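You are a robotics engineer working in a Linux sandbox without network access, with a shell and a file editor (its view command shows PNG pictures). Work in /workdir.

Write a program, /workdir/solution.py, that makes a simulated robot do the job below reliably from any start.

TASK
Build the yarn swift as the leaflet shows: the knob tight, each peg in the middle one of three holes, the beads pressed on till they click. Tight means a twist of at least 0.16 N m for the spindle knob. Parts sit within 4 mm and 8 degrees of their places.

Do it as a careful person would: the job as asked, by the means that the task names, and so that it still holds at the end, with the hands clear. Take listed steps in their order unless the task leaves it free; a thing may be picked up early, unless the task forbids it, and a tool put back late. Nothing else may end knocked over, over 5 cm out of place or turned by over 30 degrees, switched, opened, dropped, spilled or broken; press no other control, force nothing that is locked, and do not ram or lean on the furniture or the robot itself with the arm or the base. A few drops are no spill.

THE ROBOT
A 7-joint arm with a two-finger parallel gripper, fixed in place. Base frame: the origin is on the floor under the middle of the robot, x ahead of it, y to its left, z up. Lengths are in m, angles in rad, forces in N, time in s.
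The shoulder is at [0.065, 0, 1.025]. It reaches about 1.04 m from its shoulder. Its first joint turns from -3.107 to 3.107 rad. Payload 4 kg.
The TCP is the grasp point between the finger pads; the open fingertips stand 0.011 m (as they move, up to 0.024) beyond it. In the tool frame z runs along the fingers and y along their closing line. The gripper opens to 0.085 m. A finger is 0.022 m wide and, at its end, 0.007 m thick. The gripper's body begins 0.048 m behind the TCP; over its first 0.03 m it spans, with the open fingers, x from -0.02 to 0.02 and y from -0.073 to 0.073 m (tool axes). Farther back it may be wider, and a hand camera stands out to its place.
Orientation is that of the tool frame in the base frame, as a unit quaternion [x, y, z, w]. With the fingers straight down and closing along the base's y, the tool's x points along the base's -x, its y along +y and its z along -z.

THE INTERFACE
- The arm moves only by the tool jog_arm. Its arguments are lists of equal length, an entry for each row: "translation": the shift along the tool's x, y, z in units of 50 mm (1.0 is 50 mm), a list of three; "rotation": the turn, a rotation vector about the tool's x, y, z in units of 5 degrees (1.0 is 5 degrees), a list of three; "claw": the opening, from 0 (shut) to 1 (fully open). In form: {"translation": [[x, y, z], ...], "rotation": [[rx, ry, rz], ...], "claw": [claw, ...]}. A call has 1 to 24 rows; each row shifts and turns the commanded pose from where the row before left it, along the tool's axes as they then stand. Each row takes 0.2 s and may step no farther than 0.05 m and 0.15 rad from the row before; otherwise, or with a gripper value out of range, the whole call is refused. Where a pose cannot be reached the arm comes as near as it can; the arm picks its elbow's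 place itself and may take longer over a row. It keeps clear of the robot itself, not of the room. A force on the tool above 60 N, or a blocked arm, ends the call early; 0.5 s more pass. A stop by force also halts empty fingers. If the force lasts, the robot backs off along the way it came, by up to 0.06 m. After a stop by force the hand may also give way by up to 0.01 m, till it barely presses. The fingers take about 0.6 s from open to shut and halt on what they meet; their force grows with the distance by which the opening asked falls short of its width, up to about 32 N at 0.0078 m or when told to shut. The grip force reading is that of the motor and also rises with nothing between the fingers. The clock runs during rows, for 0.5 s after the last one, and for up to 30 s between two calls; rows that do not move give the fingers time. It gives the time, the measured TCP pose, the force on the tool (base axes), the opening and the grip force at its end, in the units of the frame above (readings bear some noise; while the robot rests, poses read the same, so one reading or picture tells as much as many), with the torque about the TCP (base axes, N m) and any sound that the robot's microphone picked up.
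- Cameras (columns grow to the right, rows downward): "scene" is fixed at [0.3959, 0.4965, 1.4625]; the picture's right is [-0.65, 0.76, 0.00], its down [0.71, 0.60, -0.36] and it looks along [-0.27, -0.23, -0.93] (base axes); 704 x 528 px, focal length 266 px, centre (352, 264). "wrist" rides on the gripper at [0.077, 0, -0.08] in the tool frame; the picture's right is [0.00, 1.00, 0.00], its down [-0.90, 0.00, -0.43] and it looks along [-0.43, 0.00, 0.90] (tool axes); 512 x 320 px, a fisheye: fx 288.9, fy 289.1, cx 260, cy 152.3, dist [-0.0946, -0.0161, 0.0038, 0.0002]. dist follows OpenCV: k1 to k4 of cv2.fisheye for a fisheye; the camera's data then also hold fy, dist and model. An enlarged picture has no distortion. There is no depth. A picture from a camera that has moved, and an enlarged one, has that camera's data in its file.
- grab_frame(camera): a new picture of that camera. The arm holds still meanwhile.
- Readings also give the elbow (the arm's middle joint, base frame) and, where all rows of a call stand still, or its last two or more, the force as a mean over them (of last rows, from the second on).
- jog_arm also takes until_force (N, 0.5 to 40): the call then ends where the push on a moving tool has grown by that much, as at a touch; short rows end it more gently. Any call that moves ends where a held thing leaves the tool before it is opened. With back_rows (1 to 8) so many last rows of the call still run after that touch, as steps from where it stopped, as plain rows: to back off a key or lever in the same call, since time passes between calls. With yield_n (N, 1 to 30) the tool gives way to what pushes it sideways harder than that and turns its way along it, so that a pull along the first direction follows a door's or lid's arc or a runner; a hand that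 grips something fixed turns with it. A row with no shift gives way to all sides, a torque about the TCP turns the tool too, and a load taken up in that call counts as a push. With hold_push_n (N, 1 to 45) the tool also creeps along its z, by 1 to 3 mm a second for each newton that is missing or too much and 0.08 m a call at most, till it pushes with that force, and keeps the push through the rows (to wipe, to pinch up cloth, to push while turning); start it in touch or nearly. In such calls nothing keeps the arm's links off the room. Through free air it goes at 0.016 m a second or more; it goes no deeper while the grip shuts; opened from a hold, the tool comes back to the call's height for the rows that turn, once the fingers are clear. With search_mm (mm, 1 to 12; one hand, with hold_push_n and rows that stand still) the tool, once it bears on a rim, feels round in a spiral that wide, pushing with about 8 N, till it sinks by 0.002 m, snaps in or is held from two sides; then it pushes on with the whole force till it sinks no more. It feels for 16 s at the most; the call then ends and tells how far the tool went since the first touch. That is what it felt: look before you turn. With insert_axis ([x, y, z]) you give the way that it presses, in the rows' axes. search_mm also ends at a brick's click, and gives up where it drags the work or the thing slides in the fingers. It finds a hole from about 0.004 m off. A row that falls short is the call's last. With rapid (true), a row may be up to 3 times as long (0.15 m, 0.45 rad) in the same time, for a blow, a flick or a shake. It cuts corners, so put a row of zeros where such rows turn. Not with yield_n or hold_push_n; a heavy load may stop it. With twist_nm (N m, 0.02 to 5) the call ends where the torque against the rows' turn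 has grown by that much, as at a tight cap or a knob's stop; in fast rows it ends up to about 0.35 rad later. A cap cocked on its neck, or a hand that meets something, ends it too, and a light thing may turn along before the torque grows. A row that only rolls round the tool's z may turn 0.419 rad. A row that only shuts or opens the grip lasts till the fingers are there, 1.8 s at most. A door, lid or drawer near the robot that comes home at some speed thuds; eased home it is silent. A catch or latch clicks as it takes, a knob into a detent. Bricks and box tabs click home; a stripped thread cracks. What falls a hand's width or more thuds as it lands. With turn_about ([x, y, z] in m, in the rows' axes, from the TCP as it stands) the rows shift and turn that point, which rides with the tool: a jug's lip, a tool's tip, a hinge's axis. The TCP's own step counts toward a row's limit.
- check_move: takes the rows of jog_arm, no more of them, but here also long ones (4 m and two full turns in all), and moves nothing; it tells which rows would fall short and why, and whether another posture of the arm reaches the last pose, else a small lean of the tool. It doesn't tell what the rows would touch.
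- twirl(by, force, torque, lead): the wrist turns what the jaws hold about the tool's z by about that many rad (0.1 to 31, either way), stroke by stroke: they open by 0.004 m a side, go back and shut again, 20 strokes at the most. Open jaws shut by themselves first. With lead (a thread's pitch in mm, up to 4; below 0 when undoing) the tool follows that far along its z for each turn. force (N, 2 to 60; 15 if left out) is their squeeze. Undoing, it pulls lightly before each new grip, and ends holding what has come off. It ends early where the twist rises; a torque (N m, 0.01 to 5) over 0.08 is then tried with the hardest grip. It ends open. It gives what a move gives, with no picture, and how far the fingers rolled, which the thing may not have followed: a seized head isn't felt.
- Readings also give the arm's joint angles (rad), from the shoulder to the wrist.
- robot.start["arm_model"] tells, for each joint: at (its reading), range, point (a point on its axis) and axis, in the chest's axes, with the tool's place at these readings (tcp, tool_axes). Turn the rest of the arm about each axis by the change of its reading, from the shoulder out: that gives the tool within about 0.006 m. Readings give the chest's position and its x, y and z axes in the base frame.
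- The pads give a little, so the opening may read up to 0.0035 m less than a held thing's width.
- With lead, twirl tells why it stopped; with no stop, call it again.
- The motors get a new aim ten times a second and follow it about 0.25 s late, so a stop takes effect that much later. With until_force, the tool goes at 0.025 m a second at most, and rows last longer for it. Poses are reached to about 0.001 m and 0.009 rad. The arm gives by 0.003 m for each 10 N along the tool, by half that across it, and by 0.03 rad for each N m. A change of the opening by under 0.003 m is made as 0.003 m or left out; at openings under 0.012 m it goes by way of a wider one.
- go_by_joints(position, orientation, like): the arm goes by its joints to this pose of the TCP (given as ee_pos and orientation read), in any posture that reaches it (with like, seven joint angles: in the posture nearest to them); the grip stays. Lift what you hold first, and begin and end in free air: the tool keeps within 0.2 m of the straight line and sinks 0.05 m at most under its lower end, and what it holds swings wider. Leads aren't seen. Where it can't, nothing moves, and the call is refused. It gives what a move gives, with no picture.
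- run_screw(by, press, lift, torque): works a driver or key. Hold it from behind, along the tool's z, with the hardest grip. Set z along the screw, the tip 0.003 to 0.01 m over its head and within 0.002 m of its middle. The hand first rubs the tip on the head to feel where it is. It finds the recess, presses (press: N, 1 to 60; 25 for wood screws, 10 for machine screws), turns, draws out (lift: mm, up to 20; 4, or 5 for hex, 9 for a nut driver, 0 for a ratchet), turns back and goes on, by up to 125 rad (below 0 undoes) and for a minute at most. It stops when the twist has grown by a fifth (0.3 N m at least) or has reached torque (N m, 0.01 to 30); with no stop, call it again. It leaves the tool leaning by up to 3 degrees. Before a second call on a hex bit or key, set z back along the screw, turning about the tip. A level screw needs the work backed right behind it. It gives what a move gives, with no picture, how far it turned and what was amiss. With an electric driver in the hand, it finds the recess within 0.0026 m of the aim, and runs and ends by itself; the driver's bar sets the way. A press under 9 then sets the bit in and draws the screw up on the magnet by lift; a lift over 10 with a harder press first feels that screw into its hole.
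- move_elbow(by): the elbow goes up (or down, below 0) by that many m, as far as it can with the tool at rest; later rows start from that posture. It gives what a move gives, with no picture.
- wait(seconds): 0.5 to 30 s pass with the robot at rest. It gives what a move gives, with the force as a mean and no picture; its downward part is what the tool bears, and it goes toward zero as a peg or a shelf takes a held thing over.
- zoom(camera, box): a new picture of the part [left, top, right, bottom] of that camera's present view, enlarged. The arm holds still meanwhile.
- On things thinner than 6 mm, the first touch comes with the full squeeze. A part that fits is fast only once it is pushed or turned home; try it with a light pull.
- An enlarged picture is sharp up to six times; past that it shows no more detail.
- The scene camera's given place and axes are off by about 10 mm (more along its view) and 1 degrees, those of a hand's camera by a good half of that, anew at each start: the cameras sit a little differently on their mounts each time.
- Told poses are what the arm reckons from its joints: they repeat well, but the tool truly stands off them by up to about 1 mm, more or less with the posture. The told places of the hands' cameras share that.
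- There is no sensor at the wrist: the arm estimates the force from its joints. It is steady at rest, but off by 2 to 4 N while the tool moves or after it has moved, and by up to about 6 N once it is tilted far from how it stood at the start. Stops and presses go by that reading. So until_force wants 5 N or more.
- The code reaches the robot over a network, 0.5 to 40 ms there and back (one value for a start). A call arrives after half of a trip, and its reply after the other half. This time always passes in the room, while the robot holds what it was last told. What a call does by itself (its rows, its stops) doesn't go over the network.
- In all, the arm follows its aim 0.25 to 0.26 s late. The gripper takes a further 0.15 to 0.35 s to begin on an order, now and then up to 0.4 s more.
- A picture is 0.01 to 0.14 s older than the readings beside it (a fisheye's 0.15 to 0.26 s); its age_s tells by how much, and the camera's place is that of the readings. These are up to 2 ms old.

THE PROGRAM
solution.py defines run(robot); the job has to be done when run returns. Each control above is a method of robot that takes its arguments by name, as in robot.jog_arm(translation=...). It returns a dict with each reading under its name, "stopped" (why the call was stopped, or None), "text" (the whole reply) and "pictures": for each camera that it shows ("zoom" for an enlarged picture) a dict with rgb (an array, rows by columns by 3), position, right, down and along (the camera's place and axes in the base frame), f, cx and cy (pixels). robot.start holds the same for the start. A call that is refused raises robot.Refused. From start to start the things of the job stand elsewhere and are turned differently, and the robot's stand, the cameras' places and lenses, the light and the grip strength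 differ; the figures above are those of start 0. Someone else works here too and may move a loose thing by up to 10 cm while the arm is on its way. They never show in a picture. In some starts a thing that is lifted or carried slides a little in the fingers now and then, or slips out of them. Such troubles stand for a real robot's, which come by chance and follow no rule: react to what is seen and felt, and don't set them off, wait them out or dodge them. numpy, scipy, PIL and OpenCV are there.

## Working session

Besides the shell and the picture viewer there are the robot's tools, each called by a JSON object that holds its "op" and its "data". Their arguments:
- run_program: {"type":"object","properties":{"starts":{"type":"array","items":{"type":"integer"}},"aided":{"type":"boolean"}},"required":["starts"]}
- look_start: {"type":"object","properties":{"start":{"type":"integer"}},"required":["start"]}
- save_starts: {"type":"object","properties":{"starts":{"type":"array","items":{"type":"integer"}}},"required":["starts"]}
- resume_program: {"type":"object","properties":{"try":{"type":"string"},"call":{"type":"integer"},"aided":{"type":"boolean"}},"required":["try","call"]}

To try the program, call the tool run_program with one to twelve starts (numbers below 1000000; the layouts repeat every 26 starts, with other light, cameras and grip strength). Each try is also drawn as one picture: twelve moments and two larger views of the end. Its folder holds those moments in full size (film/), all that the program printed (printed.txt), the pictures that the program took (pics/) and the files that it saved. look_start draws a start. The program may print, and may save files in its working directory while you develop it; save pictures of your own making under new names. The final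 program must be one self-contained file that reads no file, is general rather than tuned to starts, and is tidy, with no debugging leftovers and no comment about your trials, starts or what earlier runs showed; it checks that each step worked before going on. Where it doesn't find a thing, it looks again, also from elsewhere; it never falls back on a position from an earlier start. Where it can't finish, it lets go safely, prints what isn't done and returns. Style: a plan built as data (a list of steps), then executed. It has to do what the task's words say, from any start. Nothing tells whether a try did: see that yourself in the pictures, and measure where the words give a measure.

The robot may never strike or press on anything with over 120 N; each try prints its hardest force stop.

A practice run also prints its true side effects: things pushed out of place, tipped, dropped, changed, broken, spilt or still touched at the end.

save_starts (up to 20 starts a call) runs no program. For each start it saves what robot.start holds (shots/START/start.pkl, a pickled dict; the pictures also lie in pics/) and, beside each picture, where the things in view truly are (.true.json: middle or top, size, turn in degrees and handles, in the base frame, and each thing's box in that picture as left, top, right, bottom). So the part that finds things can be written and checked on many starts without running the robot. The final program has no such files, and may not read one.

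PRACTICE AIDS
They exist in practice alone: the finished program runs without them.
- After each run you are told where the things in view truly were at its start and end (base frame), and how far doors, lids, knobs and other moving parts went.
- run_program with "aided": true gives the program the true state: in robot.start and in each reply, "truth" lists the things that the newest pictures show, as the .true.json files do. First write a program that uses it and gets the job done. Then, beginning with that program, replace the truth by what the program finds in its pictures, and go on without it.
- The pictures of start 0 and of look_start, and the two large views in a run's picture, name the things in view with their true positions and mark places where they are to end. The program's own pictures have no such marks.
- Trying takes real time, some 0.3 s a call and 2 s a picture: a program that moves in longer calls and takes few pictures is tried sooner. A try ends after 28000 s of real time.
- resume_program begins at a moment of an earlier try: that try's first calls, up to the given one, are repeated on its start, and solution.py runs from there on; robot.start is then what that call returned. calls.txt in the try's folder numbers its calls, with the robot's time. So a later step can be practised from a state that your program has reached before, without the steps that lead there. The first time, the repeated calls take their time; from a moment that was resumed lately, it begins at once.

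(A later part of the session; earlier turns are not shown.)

```bash
cd /workdir && ls dev runs | tail -60 && cat runs/060_start39/log.txt | head -150
```

```text
049_start35
049_start36
049_start37
050_start26
050_start29
050_start38
050_start52
050_start55
050_start64
051_start29
052_start53
052_start54
052_start56
052_start57
052_start58
052_start59
052_start60
052_start61
053_start58
053_start62
053_start63
053_start78
053_start79
053_start80
054_start58
054_start62
054_start63
054_start78
054_start79
054_start80
055_start104
055_start105
055_start81
055_start82
055_start83
055_start84
055_start85
055_start86
055_start87
055_start88
055_start89
055_start90
056_start81
057_start81
058_start13
058_start14
058_start15
058_start16
058_start17
058_start18
059_start14
059_start16
060_start107
060_start39
060_start40
060_start41
060_start42
060_start43
060_start44
060_start68
   t0.0 [451.8  84.9 318.9] F [0. 0. 0.] w85.1 el [ 199  -96 1409] q [-0.6  0.4 -1.1  1.5  0.4  1.4  2.5]  
== find the table  t=0
== calibrate the hand camera  t=0
   t5.1 [460.9 -33.7 294.1] F [ 0.4 -1.2 -0.9] w85.1 el [ 132 -153 1409] q [-1.1  0.4 -1.2  1.7  0.2  1.2  1.1]  
   t9.8 [ 447.3 -112.9  277.7] F [ 0.8 -1.3 -0.4] w85.1 el [  36 -137 1422] q [-1.7  0.4 -1.6  2.   0.5  0.8 -0.3]  
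   t11.6 [ 443.7 -124.9  275.6] F [-0.1 -0.5  0.2] w85.1 el [  35 -135 1423] q [-1.7  0.3 -1.6  2.   0.7  0.8 -0.6]  
   t12.6 [ 443.6 -125.   275.6] F [ 0.  -0.3  0.2] w85.1 el [  35 -135 1423] q [-1.7  0.3 -1.6  2.   0.7  0.8 -0.6]  
   t13.7 [ 443.6 -125.   275.6] F [-0.1 -0.4  0.2] w85.1 el [  35 -135 1423] q [-1.7  0.3 -1.6  2.   0.7  0.8 -0.6]  
   v1 base q0.15 n231 at [575.78 142.42   0.08] d [ -9.19 -11.68   0.08] rot [0. 0. 0.]
   t15.9 [454.6  84.5 275. ] F [-0.3 -0.8 -1. ] w85.1 el [ 107 -128 1423] q [-1.1  0.3 -1.6  2.   0.7  0.8 -0.6]  
   t16.9 [454.8  83.6 275.2] F [-0.8 -1.3  0.2] w85.1 el [ 107 -128 1423] q [-1.1  0.3 -1.6  2.   0.7  0.8 -0.6]  
   t18.1 [454.8  83.7 275.2] F [-0.9 -1.3  0.2] w85.1 el [ 107 -128 1423] q [-1.1  0.3 -1.6  2.   0.7  0.8 -0.6]  
   v2 base q0.10 n232 at [589.74 120.2    2.95] d [15.24  3.7   2.95] rot [0. 0. 0.]
   v2 peg rack q0.86 n80 at [566.18 110.85   2.75] d [-8.32 -5.65  2.75] rot [0.   0.   0.59]
   v2 peg rack q0.12 n80 at [568.4  109.51  -1.7 ] d [-6.1  -6.99 -1.7 ] rot [0.   0.   2.04]
   v2 peg rack q0.10 n80 at [570.19 121.51   2.55] d [-4.31  5.01  2.55] rot [0.   0.   0.16]
   v2 peg rack q0.12 n80 at [577.64 131.68   2.36] d [ 3.14 15.18  2.36] rot [0.   0.   2.61]
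   v2 peg rack q0.12 n80 at [574.77 131.12  -0.71] d [ 0.27 14.62 -0.71] rot [ 0.    0.   -0.03]
   v2 peg rack q0.06 n80 at [573.94 111.46   4.7 ] d [-0.56 -5.04  4.7 ] rot [ 0.    0.   -0.49]
   v2 peg rack q0.12 n80 at [579.02 109.05  -3.07] d [ 4.52 -7.45 -3.07] rot [0. 0. 0.]
   v2 peg rack q0.10 n80 at [575.25 102.82   2.58] d [  0.75 -13.68   2.58] rot [0.   0.   0.59]
   t19.7 [454.9  83.7 275.2] F [-0.8 -1.2  0.1] w85.1 el [ 107 -128 1423] q [-1.1  0.3 -1.6  2.   0.7  0.8 -0.6]  
   v3 ball bearing q0.20 n160 at [539.17 268.67   3.71] d [-2.83 -4.33  3.71] rot [0. 0. 0.]
   v3 thrust washer q0.99 n80 at [539.51 269.97   3.04] d [-2.49 -3.03  3.04] rot [0. 0. 0.]
   t20.8 [454.9  83.7 275.2] F [-0.8 -1.2  0.2] w85.1 el [ 107 -128 1423] q [-1.1  0.3 -1.6  2.   0.7  0.8 -0.6]  
   v4 pale arm q0.64 n436 at [352.83 373.03   7.03] d [ 13.42 -22.77   7.03] rot [0.   0.   0.04]
   v4 pale arm q0.39 n264 at [458.12 280.13  -4.04] d [ 6.46 -2.24 -4.04] rot [0.   0.   1.53]
   v4 pale arm q0.35 n303 at [433.36 295.88   8.67] d [-3.8  -0.25  8.67] rot [ 0.    0.   -0.05]
   v4 pale arm q0.36 n304 at [433.3  296.     8.52] d [ 10.66 -13.89   8.52] rot [ 0.    0.   -0.05]
   v4 pale arm q0.38 n355 at [399.82 328.38   7.21] d [-8.3   4.73  7.21] rot [ 0.    0.   -0.02]
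   v4 pale arm q0.40 n377 at [389.16 338.65   6.9 ] d [-4.45  1.24  6.9 ] rot [ 0.    0.   -0.01]
   v4 pale arm q0.54 n385 at [381.77 345.65   6.84] d [ 2.68 -5.52  6.84] rot [ 0.    0.   -0.01]
   v4 pale arm q0.64 n436 at [352.83 373.02   7.04] d [-11.75   8.1    7.04] rot [0. 0. 0.]
   v4 pale arm q0.64 n436 at [352.83 373.03   7.03] d [ 2.77 -5.66  7.03] rot [ 0.  0. -0.]
   v4 pale arm q0.99 n436 at [323.99 400.21   7.4 ] d [-11.55   7.76   7.4 ] rot [0.   0.   0.01]
   v4 pale arm q0.99 n436 at [323.99 400.22   7.4 ] d [ 2.96 -5.99  7.4 ] rot [0.   0.   0.01]
   v4 pale arm q0.99 n436 at [323.99 400.22   7.4 ] d [ 17.47 -19.75   7.4 ] rot [0.   0.   0.01]
   v4 pale arm q0.63 n436 at [295.01 427.61   7.55] d [ 3.01 -6.11  7.55] rot [0. 0. 0.]
   v4 pale arm q0.63 n436 at [295.01 427.61   7.56] d [ 17.52 -19.87   7.56] rot [0. 0. 0.]
   v4 pale arm q0.46 n433 at [266.17 454.81   7.86] d [ 3.2  -6.43  7.86] rot [ 0.  0. -0.]
   v4 pale arm q0.33 n433 at [258.07 463.87   4.55] d [  9.61 -11.13   4.55] rot [0.   0.   0.02]
   t23.3 [454.9  83.6 275.2] F [-0.8 -1.3  0.2] w85.1 el [ 107 -128 1423] q [-1.1  0.3 -1.6  2.   0.7  0.8 -0.6]  
   v5 ball bearing q0.24 n160 at [561.72 369.59  -6.44] d [-4.28 -5.41 -6.44] rot [0. 0. 0.]
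   v5 brass collar q0.55 n80 at [568.67 391.77 -26.  ] d [  2.67  16.77 -26.  ] rot [0. 0. 0.]
   v5 spindle knob q0.85 n149 at [562.28 367.15   4.16] d [-3.72 -7.85  4.16] rot [  0.     0.   -13.49]
   v5 spindle knob q0.86 n149 at [562.39 367.26   4.  ] d [-3.61 -7.74  4.  ] rot [0.   0.   9.53]
   v5 spindle knob q0.84 n142 at [562.51 367.92   3.11] d [-3.49 -7.08  3.11] rot [ 0.    0.   -2.13]
   t24.7 [454.8  83.7 275.2] F [-0.8 -1.2  0.2] w85.1 el [ 107 -128 1423] q [-1.1  0.3 -1.6  2.   0.7  0.8 -0.6]  
   v6 yarn peg q0.96 n104 at [567.32  75.13   6.82] d [ 0.19 -0.52  2.12] rot [0. 0. 0.]
   v6 yarn peg q0.98 n104 at [531.32 110.3    7.4 ] d [-0.09 -0.34  2.7 ] rot [0. 0. 0.]
   v6 yarn peg q0.80 n104 at [602.43 111.06   6.69] d [ 0.31 -0.31  1.99] rot [0. 0. 0.]
   v6 yarn peg q0.81 n104 at [566.33 146.1    7.55] d [-0.07 -0.26  2.85] rot [0. 0. 0.]
   t27.2 [360.1 269.8 274.9] F [ 0.4 -1.1 -0.6] w85.1 el [ 189 -100 1413] q [-0.6  0.4 -1.7  2.1  0.8  0.8 -0.7]  
   t28.2 [360.  269.7 274.8] F [ 0.2 -1.2 -0.5] w85.1 el [ 189 -100 1413] q [-0.6  0.4 -1.7  2.1  0.8  0.8 -0.7]  
   t29.4 [360.  269.7 274.8] F [ 0.3 -1.3 -0.5] w85.1 el [ 189 -100 1413] q [-0.6  0.4 -1.7  2.1  0.8  0.8 -0.7]  
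   v7 dark arm q0.99 n420 at [234.82 373.44   4.47] d [ 8.09 -7.24  4.47] rot [ 0.    0.   -0.04]
   v7 dark arm q0.66 n260 at [335.13 276.24   3.04] d [ 1.58 -0.9   3.04] rot [0.   0.   0.07]
   v7 dark arm q0.43 n306 at [313.11 297.2    1.73] d [-6.06  6.16  1.73] rot [0.   0.   0.04]
   v7 dark arm q0.62 n312 at [306.61 303.86   3.58] d [ 1.82 -1.08  3.58] rot [0.   0.   0.04]
   v7 dark arm q0.56 n354 at [292.2  317.89   4.08] d [ 1.79 -0.95  4.08] rot [0.   0.   0.04]
   v7 dark arm q0.55 n402 at [262.6  344.43  -6.43] d [-13.43  11.69  -6.43] rot [0.   0.   0.05]
   v7 dark arm q0.70 n406 at [263.44 345.71   4.29] d [ 1.79 -0.93  4.29] rot [0.   0.   0.01]
   v7 dark arm q0.99 n420 at [234.82 373.44   4.47] d [-12.45  12.89   4.47] rot [0. 0. 0.]
   v7 dark arm q0.99 n420 at [234.82 373.44   4.47] d [ 1.93 -1.01  4.47] rot [ 0.  0. -0.]
   v7 dark arm q0.99 n420 at [234.81 373.44   4.46] d [ 16.3  -14.9    4.46] rot [ 0.  0. -0.]
   v7 dark arm q0.68 n416 at [206.07 401.23   4.54] d [ 1.94 -1.01  4.54] rot [ 0.    0.   -0.02]
   v7 dark arm q0.53 n418 at [201.34 404.56  -1.56] d [ 11.58 -11.59  -1.56] rot [ 0.    0.   -0.01]
   v7 dark arm q0.47 n416 at [177.35 429.03   4.59] d [ 1.97 -1.02  4.59] rot [ 0.    0.   -0.05]
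   v7 dark arm q0.46 n416 at [162.62 443.17   3.79] d [ 1.63 -0.78  3.79] rot [ 0.    0.   -0.11]
   v7 dark arm q0.31 n416 at [152.74 451.41  -2.74] d [ 6.12 -6.44 -2.74] rot [ 0.    0.   -0.07]
   v7 dark arm q0.41 n416 at [133.84 470.98   4.  ] d [ 1.6  -0.77  4.  ] rot [ 0.    0.   -0.03]
   t31.8 [360.  269.7 274.8] F [ 0.3 -1.2 -0.5] w85.1 el [ 189 -100 1413] q [-0.6  0.4 -1.7  2.1  0.8  0.8 -0.7]  
   v8 base q0.73 n233 at [448.93 482.42   2.02] d [6.8  1.89 2.02] rot [0. 0. 0.]
   t33.0 [360.  269.7 274.8] F [ 0.3 -1.2 -0.5] w85.1 el [ 189 -100 1413] q [-0.6  0.4 -1.7  2.1  0.8  0.8 -0.7]  
   v9 yarn rest disc q1.00 n80 at [248.66 583.27   4.7 ] d [ 1.66 -7.73  4.7 ] rot [0. 0. 0.]
   t34.2 [360.  269.7 274.8] F [ 0.3 -1.2 -0.5] w85.1 el [ 189 -100 1413] q [-0.6  0.4 -1.7  2.1  0.8  0.8 -0.7]  
   v10 ball bearing q0.47 n160 at [316.03 658.85 -40.15] d [ -7.97  32.85 -40.15] rot [0. 0. 0.]
   v10 thrust washer q0.53 n80 at [322.58 625.21  -0.24] d [-1.42 -0.79 -0.24] rot [0. 0. 0.]
   t36.4 [184.6 383.9 275. ] F [ 0.7 -0.4  0.4] w85.1 el [ 196  -23 1423] q [-0.1  0.3 -1.6  2.1  0.7  0.8 -0.6]  
   t37.4 [184.6 383.8 275. ] F [ 0.5 -0.4  0.7] w85.1 el [ 195  -22 1423] q [-0.1  0.3 -1.6  2.1  0.7  0.8 -0.6]  
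   t38.6 [184.6 383.8 275. ] F [ 0.5 -0.4  0.6] w85.1 el [ 195  -22 1423] q [-0.1  0.3 -1.6  2.1  0.7  0.8 -0.6]  
   v11 spindle knob q0.29 n83 at [331.12 624.89 -24.34] d [  9.06  17.66 -24.34] rot [ 0.    0.   10.44]
   v11 spindle knob q0.29 n84 at [327.73 617.26  -9.11] d [ 5.67 10.03 -9.11] rot [0.   0.   3.01]
   v11 spindle knob q0.28 n83 at [323.44 614.64  -2.76] d [ 1.38  7.4  -2.76] rot [0.   0.   0.71]
   t39.9 [184.6 383.8 275. ] F [ 0.5 -0.4  0.5] w85.1 el [ 195  -22 1423] q [-0.1  0.3 -1.6  2.1  0.7  0.8 -0.6]  
   v12 yarn rest disc q1.00 n80 at [103.71 629.92   3.28] d [ 0.71 -5.08  3.28] rot [0. 0. 0.]
   t41.0 [184.6 383.8 275. ] F [ 0.5 -0.4  0.5] w85.1 el [ 195  -22 1423] q [-0.1  0.3 -1.6  2.1  0.7  0.8 -0.6]  
   v13 yarn rest disc q1.00 n80 at [ 37.14 684.16   2.98] d [ 1.34 -4.24  2.98] rot [0. 0. 0.]
   t43.4 [240.8 553.6 269.5] F [-0.3 -1.8 -0.5] w85.1 el [ 233   97 1396] q [ 0.6  0.5 -1.   1.8  1.   0.6 -0.9]  
   t44.3 [249.1 581.9 268.5] F [-0.4 -0.7  1. ] w85.1 el [ 239  117 1388] q [ 0.6  0.5 -0.9  1.8  1.1  0.5 -0.9]  
   t45.3 [249.7 581.6 269.1] F [-0.9 -0.8  0.8] w85.1 el [ 238  116 1388] q [ 0.6  0.5 -0.9  1.8  1.1  0.5 -0.9]  
   t46.5 [249.7 581.6 269. ] F [-0.9 -0.9  0.8] w85.1 el [ 238  116 1388] q [ 0.6  0.5 -0.9  1.8  1.1  0.5 -0.9]  
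   v14 ball bearing q0.24 n160 at [327.2  619.92  -1.31] d [-2.8  -1.08 -1.31] rot [0. 0. 0.]
   v14 thrust washer q0.45 n80 at [326.64 617.74  10.67] d [-3.36 -3.26 10.67] rot [0. 0. 0.]
   v14 brass collar q1.00 n80 at [327.4  618.06   3.63] d [-2.6  -2.94  3.63] rot [0. 0. 0.]
   t47.7 [249.7 581.6 269.1] F [-0.9 -0.8  0.8] w85.1 el [ 238  116 1388] q [ 0.6  0.5 -0.9  1.8  1.1  0.5 -0.9]  
   v15 peg bead q0.98 n60 at [272.48 662.36   3.44] d [-1.02 -3.14  3.44] rot [0. 0. 0.]
   t48.9 [249.7 581.6 269.1] F [-0.9 -0.8  0.8] w85.1 el [ 238  116 1388] q [ 0.6  0.5 -0.9  1.8  1.1  0.5 -0.9]  
   v16 yarn rest disc q1.00 n80 at [185.02 687.95   4.28] d [ 0.52 -3.55  4.28] rot [0. 0. 0.]
   t50.0 [249.7 581.6 269.1] F [-0.9 -0.9  0.8] w85.1 el [ 238  116 1388] q [ 0.6  0.5 -0.9  1.8  1.1  0.5 -0.9]  
   v17 peg bead q0.97 n60 at [404.14 697.37   0.14] d [-1.86 -3.63  0.14] rot [0. 0. 0.]
   t51.1 [249.7 581.6 269.1] F [-0.9 -0.9  0.9] w85.1 el [ 238  116 1388] q [ 0.6  0.5 -0.9  1.8  1.1  0.5 -0.9]  
   v18 peg bead q0.95 n60 at [236.37 772.98  -1.44] d [ 0.37 -2.02 -1.44] rot [0. 0. 0.]
   t52.3 [249.7 581.6 269.1] F [-0.9 -0.9  0.7] w85.1 el [ 238  116 1388] q [ 0.6  0.5 -0.9  1.8  1.1  0.5 -0.9]  
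   v19 peg bead q0.93 n60 at [148.62 804.78  -1.97] d [-0.38 -2.22 -1.97] rot [0. 0. 0.]
   t54.5 [515.6 408.1 268.9] F [-0.4 -0.9 -0.2] w85.1 el [ 269   13 1389] q [ 0.1  0.5 -0.9  1.8  1.1  0.5 -0.9]  
   t55.6 [515.4 408.6 269.3] F [-0.9 -0.9  0. ] w85.1 el [ 270   13 1390] q [ 0.1  0.5 -0.9  1.8  1.1  0.5 -0.9]  
   t56.8 [515.4 408.6 269.2] F [-0.9 -1.  -0.1] w85.1 el [ 270   13 1390] q [ 0.1  0.5 -0.9  1.8  1.1  0.5 -0.9]  
   v20 ball bearing q1.00 n160 at [684.14 375.06   2.81] d [-4.36 -1.44  2.81] rot [0. 0. 0.]
   v20 thrust washer q0.49 n80 at [683.68 375.16   5.87] d [-4.82 -1.34  5.87] rot [0. 0. 0.]
   v20 brass collar q0.60 n80 at [698.98 371.53 -31.6 ] d [ 10.48  -4.97 -31.6 ] rot [0. 0. 0.]
   v20 spindle knob q0.45 n152 at [682.78 375.39  11.17] d [-5.72 -1.11 11.17] rot [ 0.    0.   -2.73]
   v20 spindle knob q0.41 n152 at [684.63 374.99   6.33] d [-3.87 -1.51  6.33] rot [0.   0.   2.21]
   v20 spindle knob q0.44 n152 at [682.59 375.41  11.53] d [-5.91 -1.09 11.53] rot [0.   0.   5.02]
   t59.5 [658.7 126.4 268.8] F [0.7 0.3 0. ] w85.1 el [ 249  -93 1389] q [-0.4  0.5 -0.9  1.8  1.1  0.5 -0.9]  
   t60.6 [658.6 126.9 269. ] F [ 0.7  0.1 -0.1] w85.1 el [ 248  -92 1390] q [-0.4  0.5 -0.9  1.8  1.1  0.5 -0.9]  
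   t62.9 [ 641.5 -190.3  269. ] F [0.4 0.  1.1] w85.1 el [ 176 -173 1390] q [-0.9  0.5 -0.9  1.8  1.1  0.5 -0.9]  
   t63.9 [ 641.5 -190.1  269.2] F [0.5 0.  1.1] w85.1 el [ 175 -172 1391] q [-0.9  0.5 -0.9  1.8  1.1  0.5 -0.9]  
   t68.7 [372.8 514.7 207.8] F [-0.1 -1.5  1.3] w85.1 el [ 256  118 1378] q [ 0.6  0.6 -0.7  1.7  0.8  0.6 -0.6]  
   t70.7 [100.  597.6 184.6] F [ 0.4 -2.1 -0.7] w85.1 el [ 179  212 1368] q [ 1.1  0.6 -0.7  1.6  0.7  0.6 -0.6]  
   t71.7 [100.1 597.5 184.5] F [ 0.2 -1.2 -0.1] w85.1 el [ 180  213 1367] q [ 1.1  0.6 -0.7  1.6  0.7  0.6 -0.6]  
   v21 yarn rest disc q1.00 n80 at [106.22 631.03   4.47] d [ 3.34 -0.78  4.47] rot [0. 0. 0.]
   v21 yarn rest disc q1.00 n80 at [106.22 631.03   4.47] d [ 3.34 -0.78 -1.53] rot [0. 0. 0.]
   v21 yarn rest disc q1.00 n80 at [106.22 631.03   4.47] d [ 3.34 -0.78 10.47] rot [0. 0. 0.]
   t74.6 [ 99.9 596.4  54.8] F [ 0.4 -1.   1.1] w85.1 el [ 231  281 1286] q [ 1.   0.9 -0.8  1.8  1.4  0.6 -1.1]  
   t75.7 [ 99.9 596.7  55.3] F [ 0.4 -1.   1.2] w85.1 el [ 231  281 1286] q [ 1.   0.9 -0.8  1.8  1.4  0.6 -1.1]  
   v22 yarn rest disc q1.00 n80 at [106.52 632.17   4.  ] d [ 0.29  1.14 -0.47] rot [0. 0. 0.]
   v22 yarn rest disc q1.00 n80 at [106.52 632.17   4.  ] d [ 0.29  1.14 -6.47] rot [0. 0. 0.]
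   v22 yarn rest disc q1.00 n80 at [106.52 632.17   4.  ] d [0.29 1.14 5.53] rot [0. 0. 0.]
   t77.0 [ 28.6 581.7  75.6] F [-0.5 -0.3  1.3] w85.1 el [ 183  286 1308] q [ 1.2  0.8 -0.8  1.8  1.4  0.6 -1.3]  
   t78.0 [ 28.7 581.6  75.4] F [-0.3 -0.2  1.2] w85.1 el [ 184  285 1307] q [ 1.2  0.8 -0.8  1.8  1.4  0.6 -1.3]  
   v23 yarn rest disc q1.00 n80 at [106.27 632.48   3.61] d [-0.24  0.31 -0.39] rot [0. 0. 0.]
   v23 yarn rest disc q1.00 n80 at [106.27 632.48   3.61] d [-0.24  0.31 -6.39] rot [0. 0. 0.]
   v23 yarn rest disc q1.00 n80 at [106.27 632.48   3.6 ] d [-0.24  0.31  5.6 ] rot [0. 0. 0.]
   t79.9 [ 28.5 581.1 148.9] F [-0.4 -0.7  0.9] w85.1 el [ 170  242 1351] q [ 1.2  0.7 -0.8  1.7  1.   0.6 -1. ]  
   t81.6 [169.3 571.7 148.7] F [-0.8 -1.1  0.8] w85.1 el [ 261  196 1338] q [ 0.8  0.7 -0.9  1.7  1.   0.6 -0.7]  
   t83.3 [168.3 571.6  75.2] F [-0.2  0.   0.3] w85.1 el [ 271  234 1304] q [ 0.9  0.9 -0.8  1.8  1.3  0.5 -0.9]  
   t84.3 [168.4 571.7  75.5] F [-0.3 -0.1  0.2] w85.1 el [ 271  234 1304] q [ 0.9  0.9 -0.8  1.8  1.3  0.5 -0.9]  
   v24 yarn rest disc q1.00 n80 at [106.51 631.26   4.07] d [ 0.23 -1.22  0.46] rot [0. 0. 0.]
   v24 yarn rest disc q1.00 n80 at [106.51 631.25   4.07] d [ 0.24 -1.22 -5.54] rot [0. 0. 0.]
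   v24 yarn rest disc q1.00 n80 at [106.51 631.26   4.06] d [ 0.23 -1.22  6.46] rot [0. 0. 0.]
   t86.5 [145.8 575.2  70.7] F [-0.6 -0.2  0.1] w85.1 el [ 295  237 1279] q [ 0.8  0.9 -0.9  1.9  1.7  0.6 -1.3]  
   t88.2 [122.  577.6  66.1] F [-0.8 -0.2  0.1] w85.1 el [ 314  251 1247] q [ 0.8  1.  -1.   2.   2.1  0.7 -1.6]  
   t89.6 [ 98.5 579.2  62.1] F [-0.7 -1.5 -0.3] w85.1 el [ 316  272 1217] q [ 0.8  1.1 -1.1  2.1  2.3  0.9 -1.8]  
   t90.7 [ 98.9 579.2  61.9] F [-0.7 -1.5 -0.3] w85.1 el [ 317  272 1217] q [ 0.8  1.1 -1.1  2.1  2.3  0.9 -1.8]  
   v25 yarn rest disc q1.00 n80 at [106.45 630.97   2.94] d [-0.06 -0.29 -1.13] rot [0. 0. 0.]
   v25 yarn rest disc q1.00 n80 at [106.45 630.96   2.94] d [-0.06 -0.29 -7.12] rot [0. 0. 0.]
   v25 yarn rest disc q1.00 n80 at [106.45 630.97   2.94] d [-0.06 -0.29  4.87] rot [0. 0. 0.]
   t92.9 [104.5 586.5  65. ] F [ 0.3 -1.5  0.3] w85.1 el [ 345  242 1217] q [ 0.7  1.1 -1.1  2.   2.1  0.7 -1.4]  
   t95.5 [109.5 593.2  68.1] F [-0.5  0.2  1.7] w85.1 el [ 344  230 1232] q [ 0.7  1.1 -1.1  1.8  1.6  0.5 -0.7]  
```

```bash
cd /workdir && cat dev/p6.py
```

```text
# ---------------------------------------------------------------- the work

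ATTEMPTS = 12
KNOB_TWIST = 0.3            # N m; well over the 0.16 that count as tight
KNOB_TURNS = 3.5            # a knob that is tight sooner than this sits cocked on its thread
HARDEST_PRESS = 42.0        # N
HEIGHT_BLUR = 0.003         # a picture from above doesn't tell smaller changes of height
SEARCHES = ((10, 2.5), (20, 2.5), (20, 4), (24, 2.5))   # the push (N) and the spiral's width (mm)
SMALL = (BEARING, WASHER, COLLAR, KNOB, DISC, BEAD)


@dataclass(frozen=True)
class Step:
    title: str
    action: Callable
    kind: Kind = None
    depth: float = 0.0      # mm that the part goes down from where it meets its spindle, hole or peg
    end: int = None         # the end of the cross, counted round from the pale arm's; None for the spindle
    finish: Callable = None


class Builder:
    """Carries out the steps of the plan."""

    def __init__(self, robot):
        self.robot = robot
        self.hand = Hand(robot)
        self.eye = Eye(self.hand)
        self.scene = Scene(self.eye)
        self.table_bearing = bearing(self.hand.pose.p)
        self.planned = None     # the pose that the swift is to have, with x along the pale arm
        self.cross = None       # the pose that it has
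        self.done = {}          # the finished steps, with the things that they fitted
        self.hold = None        # the held part's pose in the tool's frame
        self.tried = []         # the attitudes of this step's earlier grips
        self.jammed = []        # the yaws at which this step's part didn't go on
        self.turned = False     # whether the cross has been turned for this step

    def attempt(self, step):
        if self.scene.held and not self.hand.holding:
            self.look_after_slip()
        self.done[step] = step.action(self, step)
        self.tried, self.jammed, self.turned = [], [], False

    # Moving about

    @property
    def part(self):
        """The pose of the held part."""
        return self.hand.pose @ self.hold

    def in_hand(self):
        return Thing(self.scene.held.kind, self.part).solids() if self.scene.held else []

    def hiding(self, thing):
        return self.scene.solids(thing) + self.in_hand()

    def balls(self):
        balls = hand_balls(max(self.hand.width, self.hand.opening))
        if not self.scene.held:
            return balls
        points = Thing(self.scene.held.kind, self.hold).surface()
        return np.vstack([balls, np.column_stack([points, np.zeros(len(points))])])

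    def travel(self, goal):
        """Goes through free air, by the joints wherever their way keeps close to the route."""
        hand, balls, solids = self.hand, self.balls(), self.scene.solids()
        hand.aim = hand.pose
        if hand.stuck or strain(hand.angles[None])[0] > least_strain(hand.pose) + 12:
            hand.unwind()
        route = plan_route(hand, goal, balls, solids)
        while route:
            slack = np.clip(0.4 * room([*solids, TABLETOP], route, balls), 0.003, 0.015)
            count, angles = plan_hop(hand, route, slack)
            if not (hand.hop(route[count - 1], angles) if count else hand.follow(route[:2])):
                hand.shift(0.02 * UP, 0.005)
                raise Trouble("the hand met something on its way")
            route = route[count or 2:]
        if norm(hand.pose.p - goal.p) > 0.008 or norm(turn_between(hand.pose.R, goal.R)) > 0.05:
            hand.settle(goal, within=3 * MM)

    def open_wide(self):
        """Gets empty fingers out of the camera's way."""
        if not self.scene.held and self.hand.opening < FULL_OPENING:
            self.hand.set_opening(FULL_OPENING)

    def look_from(self, distance, lean, angle, charting=False):
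        """Looks down on the table from this distance from the shoulder."""
        camera = at_height(SHOULDER + distance * heading(angle), TABLE + 0.38)
        self.travel(within_reach(self.eye.tool_for(camera, angle, lean * DEG, 0)))
        self.open_wide()
        self.scene.notice(charting)

    def look_over(self, point):
        distance = np.clip(radius(point) - 0.02, 0.36, 0.66)
        self.look_from(distance, np.interp(radius(point), (0.5, 0.85), (25, 45)), bearing(point))

    def look_after_slip(self):
        self.scene.forget(self.scene.held)
        self.scene.held = None
        self.hand.rest(2)
        self.look_over(self.hand.pose.p)

    # Getting ready

    def find_table(self, step):
        picture = self.robot.start["pictures"]["scene"]
        chart = Map(View(picture, told_pose(picture)), reach=1.2)
        self.table_bearing = middle_bearing(chart.points[chart.bare], self.table_bearing)

    def survey(self):
        self.scene = Scene(self.eye)
        way = 1 if bearing(self.hand.pose.p) < self.table_bearing else -1
        for distance, lean, by in SURVEY:
            self.look_from(distance, lean, self.table_bearing + way * by * DEG, charting=True)
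        self.table_bearing = middle_bearing(GRID[self.scene.table], self.table_bearing)

    def search(self, found):
        """Looks from one place after the other till found() holds."""
        for distance, lean, by in SECOND_LOOKS + SURVEY:
            if found():
                return True
            self.look_from(distance, lean, self.table_bearing + by * DEG)
        return found()

    def calibrate(self, step):
        """Finds how the camera really sits, by viewing a disc from all round."""
        self.survey()
        if not self.search(lambda: self.scene.of(DISC)):
            raise Lost("no disc is to be seen")
        solids, balls = self.scene.solids(), hand_balls(FULL_OPENING)

        def stands(disc):
            tools = [self.eye.tool_for(disc.top, bearing(disc.top) + by * DEG, lean * DEG, distance, aside)
                     for by, lean, distance, aside in CALIBRATION]
            return [tool for tool, free in zip(tools, room(solids, tools, balls))
                    if free > 0.022 and not overreach(tool) and least_strain(tool) < 5]

        disc = max(self.scene.of(DISC), key=lambda disc: len(stands(disc)) - abs(radius(disc.top) - 0.58))
        sightings, pose = [], disc.pose
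        for tool in stands(disc):
            self.travel(tool)
            view = self.eye.look(disc.top, 0.045)
            match = max((view.match(DISC, pose + rise * UP, 0.025, give=(5, 5, 8, 0, 0, 0))
                         for rise in (0, 0.006, -0.006)), key=lambda match: match.quality)
            if match.quality > 0.6:
                pose = match.pose
                sightings.append((view.camera, Thing(DISC, match.pose).top))
        if len(sightings) < 6:
            raise Trouble("too few views of the disc")
        self.eye.calibrate(sightings)

    def find_parts(self, step):
        self.survey()
        if not self.search(lambda: not self.scene.missing()):
            raise Trouble("not found: " + ", ".join(kind.name for kind in self.scene.missing()))

    def make_room(self, step):
        """Slides the base within reach and takes away the parts over which the cross would stand."""
        if self.scene.held:
            self.put_aside()
        base = self.find(BASE)
        if not self.planned or norm(self.planned.p - base.pose.p) > 0.05:
            self.planned = plan_swift(self.scene)
        shift = flat(self.planned.p - base.pose.p)
        for thing in self.scene.loose(*SMALL):
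            sweep = base.pose.p + np.linspace(0, 1, 5)[:, None] * shift
            crowded = norm(shift) > 0.008 and norm(thing.pose.p - sweep).min() < 0.082 + thing.kind.size[0] / 2 * MM
            later = swift_at(self.planned)[:{BEARING: 1, WASHER: 1, COLLAR: 3, KNOB: 3}.get(thing.kind)]
            pick = plan_pick(thing, thing.kind.leans[:2], self.scene.solids(thing, base) + solids_of(later))
            if thing in self.scene.things and (crowded or pick is None or pick.cost > 4 or pick.way_out[:2].any()):
                self.take(thing, ANY_LEAN)
                self.put_aside()
        if norm(shift) > 0.008:
            self.grasp(base, BASE.leans)
            self.hand.shift(flat(self.planned.p - self.part.p) + 0.0025 * UP, 0.002, still=2)
            self.hand.shift(-0.0025 * UP, still=1)
            self.let_go(upright(at_height(self.part.p, TABLE)), TABLE)
        self.cross = upright(base.pose.p, self.planned.yaw)

    # Taking and putting down

    def obstacles(self, thing):
        on_rack = thing.kind is PEG and thing.middle[2] > TABLE + 0.012
        return self.scene.solids(thing, *(self.scene.of(RACK) if on_rack else []))

    def find(self, kind):
        """The handiest loose thing of this kind; if none is known, looks all over the table and under the cross."""
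        def found():
            return self.scene.loose(kind)

        def cost(thing):
            pick = plan_pick(thing, kind.leans[:2], self.obstacles(thing))
            return (pick.cost if pick else 1000) + radius(thing.pose.p)

        if not found():
            self.look_over(self.hand.pose.p)
        if not (self.search(found) or self.look_under_cross() and self.search(found)):
            raise Lost(f"the {kind.name} is nowhere to be seen")
        return min(found(), key=cost)

    def look_under_cross(self):
        for angle, _ in self.free_turns(least=18 * DEG):
            self.turn_cross(angle)
            self.look_over(self.cross.p)
            return True
        return False

    def grasp(self, thing, leans, use=lambda hold: 0.0):
        """Shuts the fingers on a thing and gives the way out. use(hold) is the cost of what is to be done with it."""
        kind, hand = thing.kind, self.hand

        def plan():
            def extra(tool, hold):
                return use(hold) + 2 * sum(norm(turn_between(tool.R, axes)) < 0.3 for axes in self.tried)

            pick = plan_pick(thing, leans, self.obstacles(thing), extra)
            if pick is None:
                self.uncover(thing)
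                raise Trouble(f"the fingers couldn't get at the {kind.name}")
            return pick

        pick = plan()
        yaw, lean = yaw_and_lean(pick.tool.R)
        self.travel(within_reach(self.eye.tool_for(thing.spot, yaw, max(lean, 15 * DEG), 0.32)))
        self.open_wide()
        self.scene.notice()
        if thing not in self.scene.things:
            raise Trouble(f"the {kind.name} has been moved")
        pick = plan()
        self.tried.append(pick.tool.R)
        hand.set_opening(kind.width * MM + FINGER_PLAY)
        self.travel(pick.tool + pick.way_out)
        view = self.eye.look([thing.pose.p, thing.top], min(0.11, kind.size[0] / 2 * MM + 0.02))
        match = sight(view, kind, thing.pose, 0.014, self.scene.solids(thing))
        if match.quality < 0.4:
            self.scene.forget(thing)
            self.look_over(thing.pose.p)
            raise Trouble(f"the {kind.name} isn't where it was")
        change = match.pose @ thing.pose.inverse()
        moved = norm(match.pose.p - thing.pose.p) > 0.02 or norm(turn_between(match.pose.R, thing.pose.R)) > 0.5
        thing.pose = match.pose
        if moved:
            raise Trouble(f"the {kind.name} has been moved")
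        self.seize(thing, replace(pick, part=change @ pick.part, tool=change @ pick.tool))
        return pick.way_out

    def seize(self, thing, pick):
        self.pinch(thing.kind, pick.tool, pick.way_out)
        hold = self.hand.pose.inverse() @ pick.part
        self.scene.held, self.hold = thing, hold + (0, -hold.p[1], 0)

    def pinch(self, kind, tool, way_out):
        """Goes in to this pose and shuts the fingers; backs out unless they then hold a part of this kind."""
        hand = self.hand
        hand.settle(tool + 0.7 * way_out, within=1.2 * MM)
        reached = self.approach(tool)
        if reached:
            hand.settle(tool, within=0.8 * MM)
            hand.set_opening(0)
        if not reached or abs(hand.width - kind.width * MM) > 0.003:
            hand.set_opening(kind.width * MM + FINGER_PLAY)
            hand.line(tool + way_out, 0.008)
            raise Trouble(f"the fingers missed the {kind.name}")
        hand.holding = hand.width

    def take(self, thing, leans, use=lambda hold: 0.0):
        way_out = self.grasp(thing, leans, use)
        self.hand.shift(way_out * (1 if way_out[:2].any() else 0.55), 0.006)

    def uncover(self, thing):
        """Gets a thing that the fingers can't take into the open, or else looks at it anew."""
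        if not any(remedy(thing) for remedy in (self.shift_bead, self.turn_cross_off, self.clear_beside, self.drag)):
            self.scene.forget(thing)
            self.look_over(thing.pose.p)

    def shift_bead(self, thing):
        """Takes a toppled bead to a handier spot; it is nearly a ball, so any grip will do."""
        if thing.kind is not BEAD or not thing.pose.toppled:
            return False
        thing.pose = Pose(thing.spot)
        if pick := plan_pick(thing, ANY_LEAN, self.obstacles(thing)):
            self.hand.set_opening(BEAD.width * MM + FINGER_PLAY)
            self.travel(pick.tool + pick.way_out)
            self.seize(thing, pick)
            self.hand.shift(pick.way_out, 0.006)
            self.put_aside()
        return bool(pick)

    def turn_cross_off(self, thing):
        rest = self.scene.solids(thing, *self.turning())
        for angle, turned in self.free_turns(least=4 * DEG):
            if plan_pick(thing, thing.kind.leans, rest + solids_of(turned)):
                self.turn_cross(angle)
                return True
        return False

    def clear_beside(self, thing):
        """Takes a neighbour of a thing aside."""
        for other in sorted(self.scene.loose(*SMALL), key=lambda other: norm(other.pose.p - thing.pose.p)):
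            if other is not thing and distance_to(thing.solids(), other.pose.p) < 0.07:
                if plan_pick(other, ANY_LEAN, self.obstacles(other)):
                    self.take(other, ANY_LEAN)
                    self.put_aside()
                    return True
        return False

    def drag(self, thing):
        """Draws a small thing over the table under the shut fingertips."""
        way = thing.kind in SMALL and plan_drag(thing, self.scene.spots(), self.obstacles(thing))
        if way:
            hand, (tool, shift) = self.hand, way
            hand.set_opening(0)
            self.travel(tool + 0.06 * UP)
            hand.line(tool + 0.006 * UP, 0.006)
            hand.settle(tool + 0.004 * UP, within=1.2 * MM)
            hand.shift(-0.007 * UP, 0.001, still=1)
            hand.shift(shift, 0.003, still=2)
            hand.shift(0.06 * UP, 0.006)
            thing.pose = thing.pose + shift
        return bool(way)

    def approach(self, tool):
        """Goes to this pose with care; False if something is in the way."""
        for _ in range(3):
            before = self.hand.pose.p
            if self.hand.line(tool, 0.004, until_force=9) or norm(self.hand.pose.p - tool.p) < 2.5 * MM:
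                return True
< truncated lines 329-461 >
... is None:
            return self.scene.of(BASE)[0], BASE.size[2] * MM * UP
        if step.kind is not PEG:
            return self.fitted(PEG, step.end), PEG.size[2] * MM * UP
        arm = self.scene.of(ARMS[step.end % 2])[0]
        holes = [np.array([way * PEG_RADIUS, 0, arm.kind.size[2] * MM]) for way in (-1, 1)]
        return arm, max(holes, key=lambda hole: arm.pose.R @ hole @ heading(self.cross.yaw + step.end * np.pi / 2))

    def place(self, step):
        """The part's pose when it is home."""
        carrier, mouth = self.carrier(step)
        yaw = self.cross.yaw + (step.kind is DARK_ARM) * np.pi / 2
        return upright(carrier.pose.out(mouth) - step.depth * MM * UP, yaw)

    def seat(self, step, hold):
        """The cost of getting the part home in this hold, and its pose there, turned to suit."""
        if not workable(hold):
            return np.inf, None
        place, carrier = self.place(step), self.carrier(step)[0]
        beside = [thing for thing in self.scene.things if thing is carrier or thing.fitted and
                  (thing.kind in ARMS or norm(flat(thing.pose.p - place.p)) < 0.02)]
        return plan_seat(step.kind, hold, place, step.depth * MM + 0.004, self.scene.solids(*beside),
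                         square=step.end is not None, shun=self.jammed)

    def fetch(self, step):
        if not self.base_in_place():
            self.make_room(step)
        if self.scene.held and (self.scene.held.kind is not step.kind or self.seat(step, self.hold)[1] is None):
            self.put_aside()
        if self.scene.held:
            return
        astray = wrap(self.planned.yaw - self.cross.yaw, np.pi / 2)
        if self.crossed() and abs(astray) > 15 * DEG and not self.turned:
            self.turn_cross(astray)
        thing, costs = self.find(step.kind), {}

        def use(hold):
            if hold.p.tobytes() not in costs:
                costs[hold.p.tobytes()] = min(self.seat(step, hold)[0], 100)
            return costs[hold.p.tobytes()]

        if step.kind is KNOB and not plan_pick(thing, KNOB.leans, self.obstacles(thing)):
            self.take(thing, ANY_LEAN)
            self.put_aside()
        self.take(thing, step.kind.leans, use)
        if self.seat(step, self.hold)[1] is None:
            self.put_aside()
            self.take(thing, step.kind.leans, use)

    def measure_hold(self, view):
        """Finds how the part sits in the fingers, where it may have slid or tipped."""
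        kind, part = self.scene.held.kind, self.part
        give = (5, 2, 3, 1, 1 if kind in (BEAD, KNOB) else 5, 8 if kind is KNOB else 2 * (kind.period > 0))
        best = view.match(kind, part, 0.006, give=give, axes=part.R)
        pinch = Pose(self.hand.pose.out([0, 0, fingertip(self.hand.width) - 0.006]), part.R)
        for tip, drop in ((0, 0), (0, 6), (12, 0), (-12, 0), (25, 0), (-25, 0)):
            if best.quality > 0.6:
                break
            start = pinch @ Pose(-drop * MM * UP, turn([0, tip * DEG, 0])) @ pinch.inverse() @ part
            match = view.match(kind, start, 0.014, give=give, axes=part.R)
            best = match if match.quality > best.quality + 0.08 else best
        if best.quality < 0.35:
            self.put_aside()
            raise Trouble(f"the {kind.name} doesn't sit well in the fingers")
        rise = best.pose.p[2] - part.p[2]
        self.hold = self.hand.pose.inverse() @ (best.pose + -rise * (abs(rise) < HEIGHT_BLUR) * UP)

    def measure_carrier(self, view, carrier):
        """Finds exactly where a fitted thing is, and with it the rest."""
        kind = PEG_TOP if carrier.kind is PEG else carrier.kind
        turns = kind.period > 0
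        match = max((view.match(kind, carrier.pose, reach, self.hiding(carrier), give=(5, 5, 0, 0, 0, 4 * turns))
                     for reach in (0.004, 0.012)), key=lambda match: match.quality)
        if match.quality < 0.4 + 15 * norm(match.pose.p - carrier.pose.p):
            self.inspect()
            raise Trouble("the swift isn't where it was")
        if carrier.kind is BASE:
            self.move_swift(Pose(match.pose.p - self.cross.p))
        elif turns:
            self.move_swift(match.pose @ carrier.pose.inverse())
        carrier.pose = match.pose

    def stand_by(self, step):
        """Holds the part beside its place, where the camera sees both. Gives the part's pose when it is home."""
        kind, seat = step.kind, self.seat(step, self.hold)[1]
        if seat is None:
            raise Trouble(f"the {kind.name}'s place is out of reach")
        mouth = seat.p + step.depth * MM * UP + 0.008 * heading(np.arange(8) * np.pi / 4)
        aside = 0.03 + kind.size[1] / 2 * MM
        stands = []
        for rank, way in enumerate([-seat.R[:, 0], seat.R[:, 1], -seat.R[:, 1], seat.R[:, 0]]):
            part = seat + ((step.depth + 20) * MM * UP + aside * way)
            tool = part @ self.hold.inverse()
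            shown = self.eye.foresee(tool).shows(mouth, others=Thing(kind, part).solids()).mean()
            clearance = room(self.scene.solids(), [tool], self.balls())[0]
            stands.append((0.1 * rank - 2 * shown + 200 * overreach(tool) + 200 * max(0, 0.012 - clearance), tool))
        self.travel(min(stands, key=lambda stand: stand[0])[1])
        return seat

    def aim(self, step):
        """Sees the held part and its place in one picture, and sets the part just over it. Gives its seat."""
        kind = step.kind
        for _ in range(3):
            yaw = self.stand_by(step).yaw - self.cross.yaw
            if step.end is None and kind is not DARK_ARM or self.watch_arms() < 3 * DEG:
                break
        carrier, mouth = self.carrier(step)
        ends = [self.part.p, self.part.out(kind.size[2] * MM * UP)]
        view = self.eye.look([carrier.pose.out(mouth), *ends], 0.07 if step.end is None else 0.04)
        self.measure_hold(view)
        if kind is DARK_ARM:
            self.measure_carrier(view, self.scene.of(PALE_ARM)[0])
        self.measure_carrier(view, carrier)
        seat = upright(self.place(step).p, self.cross.yaw + yaw)
        over = (seat + (step.depth + 4) * MM * UP) @ self.hold.inverse()
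        self.hand.line(over + 0.008 * UP, 0.012)
        self.hand.settle(over, self.hold.p)
        return seat

    def back_out(self, step, seat, why):
        """Lifts the held part off its place again and gives up this attempt."""
        self.hand.shift(max(0.0, seat.p[2] + (step.depth + 12) * MM - self.part.p[2]) * UP, 0.002)
        raise Trouble(f"the {step.kind.name} {why}")

    def insert(self, step, seat, beyond=0.001, home=0.004):
        """Lowers the part till it is within home of its seat.

        One that bears on the spindle is felt round for its way, unless it is a ring that may yet go on at another yaw.
        """
        hand, gap = self.hand, self.lower(seat, beyond)
        for push, width in SEARCHES if step.end is None and (step.kind.period or len(self.jammed) > 2) else []:
            if gap > home:
                hand.follow([], still=4, hold_push_n=push, search_mm=width, insert_axis=(-UP @ hand.pose.R).tolist())
                hand.aim = hand.pose
                gap = self.lower(seat, beyond)
        if gap > home:
            self.jammed.append(seat.yaw)
            self.back_out(step, seat, "doesn't go on")

    def set_on_cross(self, step, seat):
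        """Brings the part to its seat without a drop or a load, either of which can shake pegs out of the cross."""
        self.insert(step, seat, beyond=-0.5 * MM)
        for _ in range(3):
            short = seat.p[2] + 0.5 * MM - self.part.p[2]
            if abs(short) > 0.6 * MM:
                self.hand.shift(short * UP, 0.001, still=2)
        self.measure_swift(self.eye.wide())
        if norm(flat(self.place(step).p - self.part.p)) > 0.005:
            self.back_out(step, seat, "has gone past its place")

    def press_on(self, step):
        """Presses a bead home with the shut fingertips; a hard press aims inward, or the base would tip."""
        hand, bead = self.hand, self.fitted(BEAD, step.end)
        self.open_wide()
        for _ in range(3):
            planned = upright(bead.pose.p, self.cross.yaw)
            tool = plan_press(planned, self.scene.solids(bead))
            self.travel(tool + 0.03 * UP)
            if self.watch_arms() < 3 * DEG:
                break
        self.measure_carrier(self.eye.look([bead.pose.p, bead.top], 0.03), bead)
        tool = tool + (bead.pose.p - planned.p)
        hand.set_opening(0)
        hand.line(tool + 0.008 * UP, 0.008)
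        hand.settle(tool + 0.003 * UP)
        over, unloaded, inward = hand.aim, hand.force[2], heading(self.cross.yaw + (step.end + 2) * np.pi / 2)
        hand.heard = ""
        while not hand.heard and hand.force[2] < unloaded + HARDEST_PRESS and hand.pose.p[2] > tool.p[2] - 0.014:
            if not hand.shift(0.002 * (0.4 * (hand.force[2] > unloaded + 13) * inward - UP), still=2):
                break
        clicked = bool(hand.heard) and hand.pose.p[2] > tool.p[2] - 0.014
        hand.line(over, 0.001)
        hand.line(tool + 0.03 * UP, 0.008)
        if not clicked:
            raise Trouble("the bead doesn't click")
        return bead

    def twirl(self, by, torque):
        """Turns the knob; gives the angle and whether the twist has reached torque."""
        hand = self.hand
        hand.holding = 0.0
        hand.note(self.robot.twirl(by=by, force=15, torque=torque, lead=float(np.sign(by))))
        hand.aim = hand.pose
        return abs(hand.reply.get("fingers rolled", 0.0)), "rose to the torque" in (hand.reply["stopped"] or "")

    def screw_on(self, step, seat):
        self.insert(step, seat, home=0.0095)
        rolled = 0.0
        for _ in range(8):
            angle, tight = self.twirl(20, KNOB_TWIST)
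            rolled += angle
            if tight and rolled > KNOB_TURNS * 2 * np.pi:
                return
            if tight:
                rolled -= self.twirl(-rolled - np.pi, 2 * KNOB_TWIST)[0]
        raise Lost("the knob doesn't get tight")

    def fit(self, step):
        self.fetch(step)
        seat = self.aim(step)
        step.finish(self, step, seat)
        seat = upright(self.place(step).p, seat.yaw)
        thing = self.let_go(seat, seat.p[2] + step.depth * MM)
        thing.fitted = self.scene.of(BASE)[0].fitted = True
        self.watch_arms()
        if not self.sees(thing):
            self.scene.forget(thing)
            raise Trouble(f"the {step.kind.name} isn't in its place")
        return thing

    def sees(self, thing):
        """Whether a fitted part sits in its place, as seen from here or else from other sides."""
        kind = thing.kind
        for by in (None, 0, 50, -50):
            if by is not None:
                yaw = bearing(thing.top) + by * DEG
                self.travel(within_reach(self.eye.tool_for(thing.top, yaw, 35 * DEG, 0.24, (0, -0.05))))
                self.watch_arms()
            if len(self.eye.foresee(self.hand.pose).outline(kind, thing.pose, self.hiding(thing))[0]) < kind.telling:
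                continue
            view = self.eye.look([thing.pose.p, thing.top], min(0.1, kind.size[0] / 2 * MM + 0.02))
            match = view.match(kind, thing.pose, 0.005, self.hiding(thing), give=(3, 3, 5, 1, 1, 8 * (kind.period > 0)),
                               yaws=np.array([0, 12, -12] if kind is KNOB else [0]) * DEG)
            blur = HEIGHT_BLUR + 0.03 * norm(view.camera.p - thing.top)
            if match.quality > 0.5 and abs(match.pose.p[2] - thing.pose.p[2]) < blur:
                return True
        return False

    def inspect(self, step=None):
        """Looks the swift over; the steps whose parts have come off its arms are to be done again."""
        self.find_swift()
        ends = {thing: earlier.end for earlier, thing in self.done.items() if earlier.end is not None}
        capped = [end for thing, end in ends.items() if thing.kind is BEAD]
        gone = [thing for thing, end in ends.items() if not (thing.kind is PEG and end in capped or self.sees(thing))]
        for thing in gone:
            self.scene.forget(thing)
        self.done = {earlier: thing for earlier, thing in self.done.items() if thing not in gone}
        if gone:
            raise Trouble("come off: " + ", ".join(thing.kind.name for thing in gone))

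    def withdraw(self, step=None):
        """Puts down what the fingers hold and takes the hand up and away from the work."""
        if self.scene.held and self.hand.holding:
            self.put_aside()
        self.scene.held = None
        away = at_height(SHOULDER + 0.42 * heading(self.table_bearing), TABLE + 0.32)
        self.travel(Pose(away, attitude(self.table_bearing, 10 * DEG)))

    def give_up(self):
        try:
            self.withdraw()
        except (Trouble, self.robot.Refused):
            self.hand.set_opening(self.hand.width + FINGER_PLAY)


def solids_of(things):
    return [solid for thing in things for solid in thing.solids()]


def fitting(title, kind, depth, finish, end=None):
    return Step(title, Builder.fit, kind, depth, end, finish)


PLAN = [
    Step("find the table", Builder.find_table),
    Step("calibrate the hand camera", Builder.calibrate),
    Step("find the parts", Builder.find_parts),
    Step("make room round the base", Builder.make_room),
    fitting("ball bearing on the spindle", BEARING, 66, Builder.insert),
    fitting("thrust washer on the bearing", WASHER, 55, Builder.insert),
    fitting("pale arm, notch up", PALE_ARM, 46, Builder.insert),
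    fitting("dark arm across it, notch down", DARK_ARM, 46, Builder.insert),
    fitting("brass collar on the arms", COLLAR, 24, Builder.insert),
    fitting("knob, screwed tight", KNOB, 11.5, Builder.screw_on),
    *[fitting(f"peg {end + 1} in its middle hole", PEG, 17.2, Builder.set_on_cross, end) for end in range(4)],
    Step("check the pegs", Builder.inspect),
    *[fitting(f"disc {end + 1} over its peg", DISC, 83.8, Builder.set_on_cross, end) for end in range(4)],
    *[step for end in range(4) for step in (
        fitting(f"bead {end + 1} on its peg", BEAD, 8, Builder.set_on_cross, end),
        Step(f"bead {end + 1} pressed till it clicks", Builder.press_on, end=end))],
    Step("check the discs and beads", Builder.inspect),
    Step("hand clear", Builder.withdraw),
]


def run(robot):
    builder, failures = Builder(robot), Counter()
    while to_do := [step for step in PLAN if step not in builder.done]:
        step = to_do[0]
        try:
            builder.attempt(step)
        except (Trouble, robot.Refused) as trouble:
            print(f"{step.title}: {trouble}")
            failures[step] += 1
            if isinstance(trouble, Lost) or failures[step] >= ATTEMPTS:
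                print("Not done: " + "; ".join(later.title for later in PLAN[:-1] if later not in builder.done))
                return builder.give_up()
    print("The yarn swift is built.")
```

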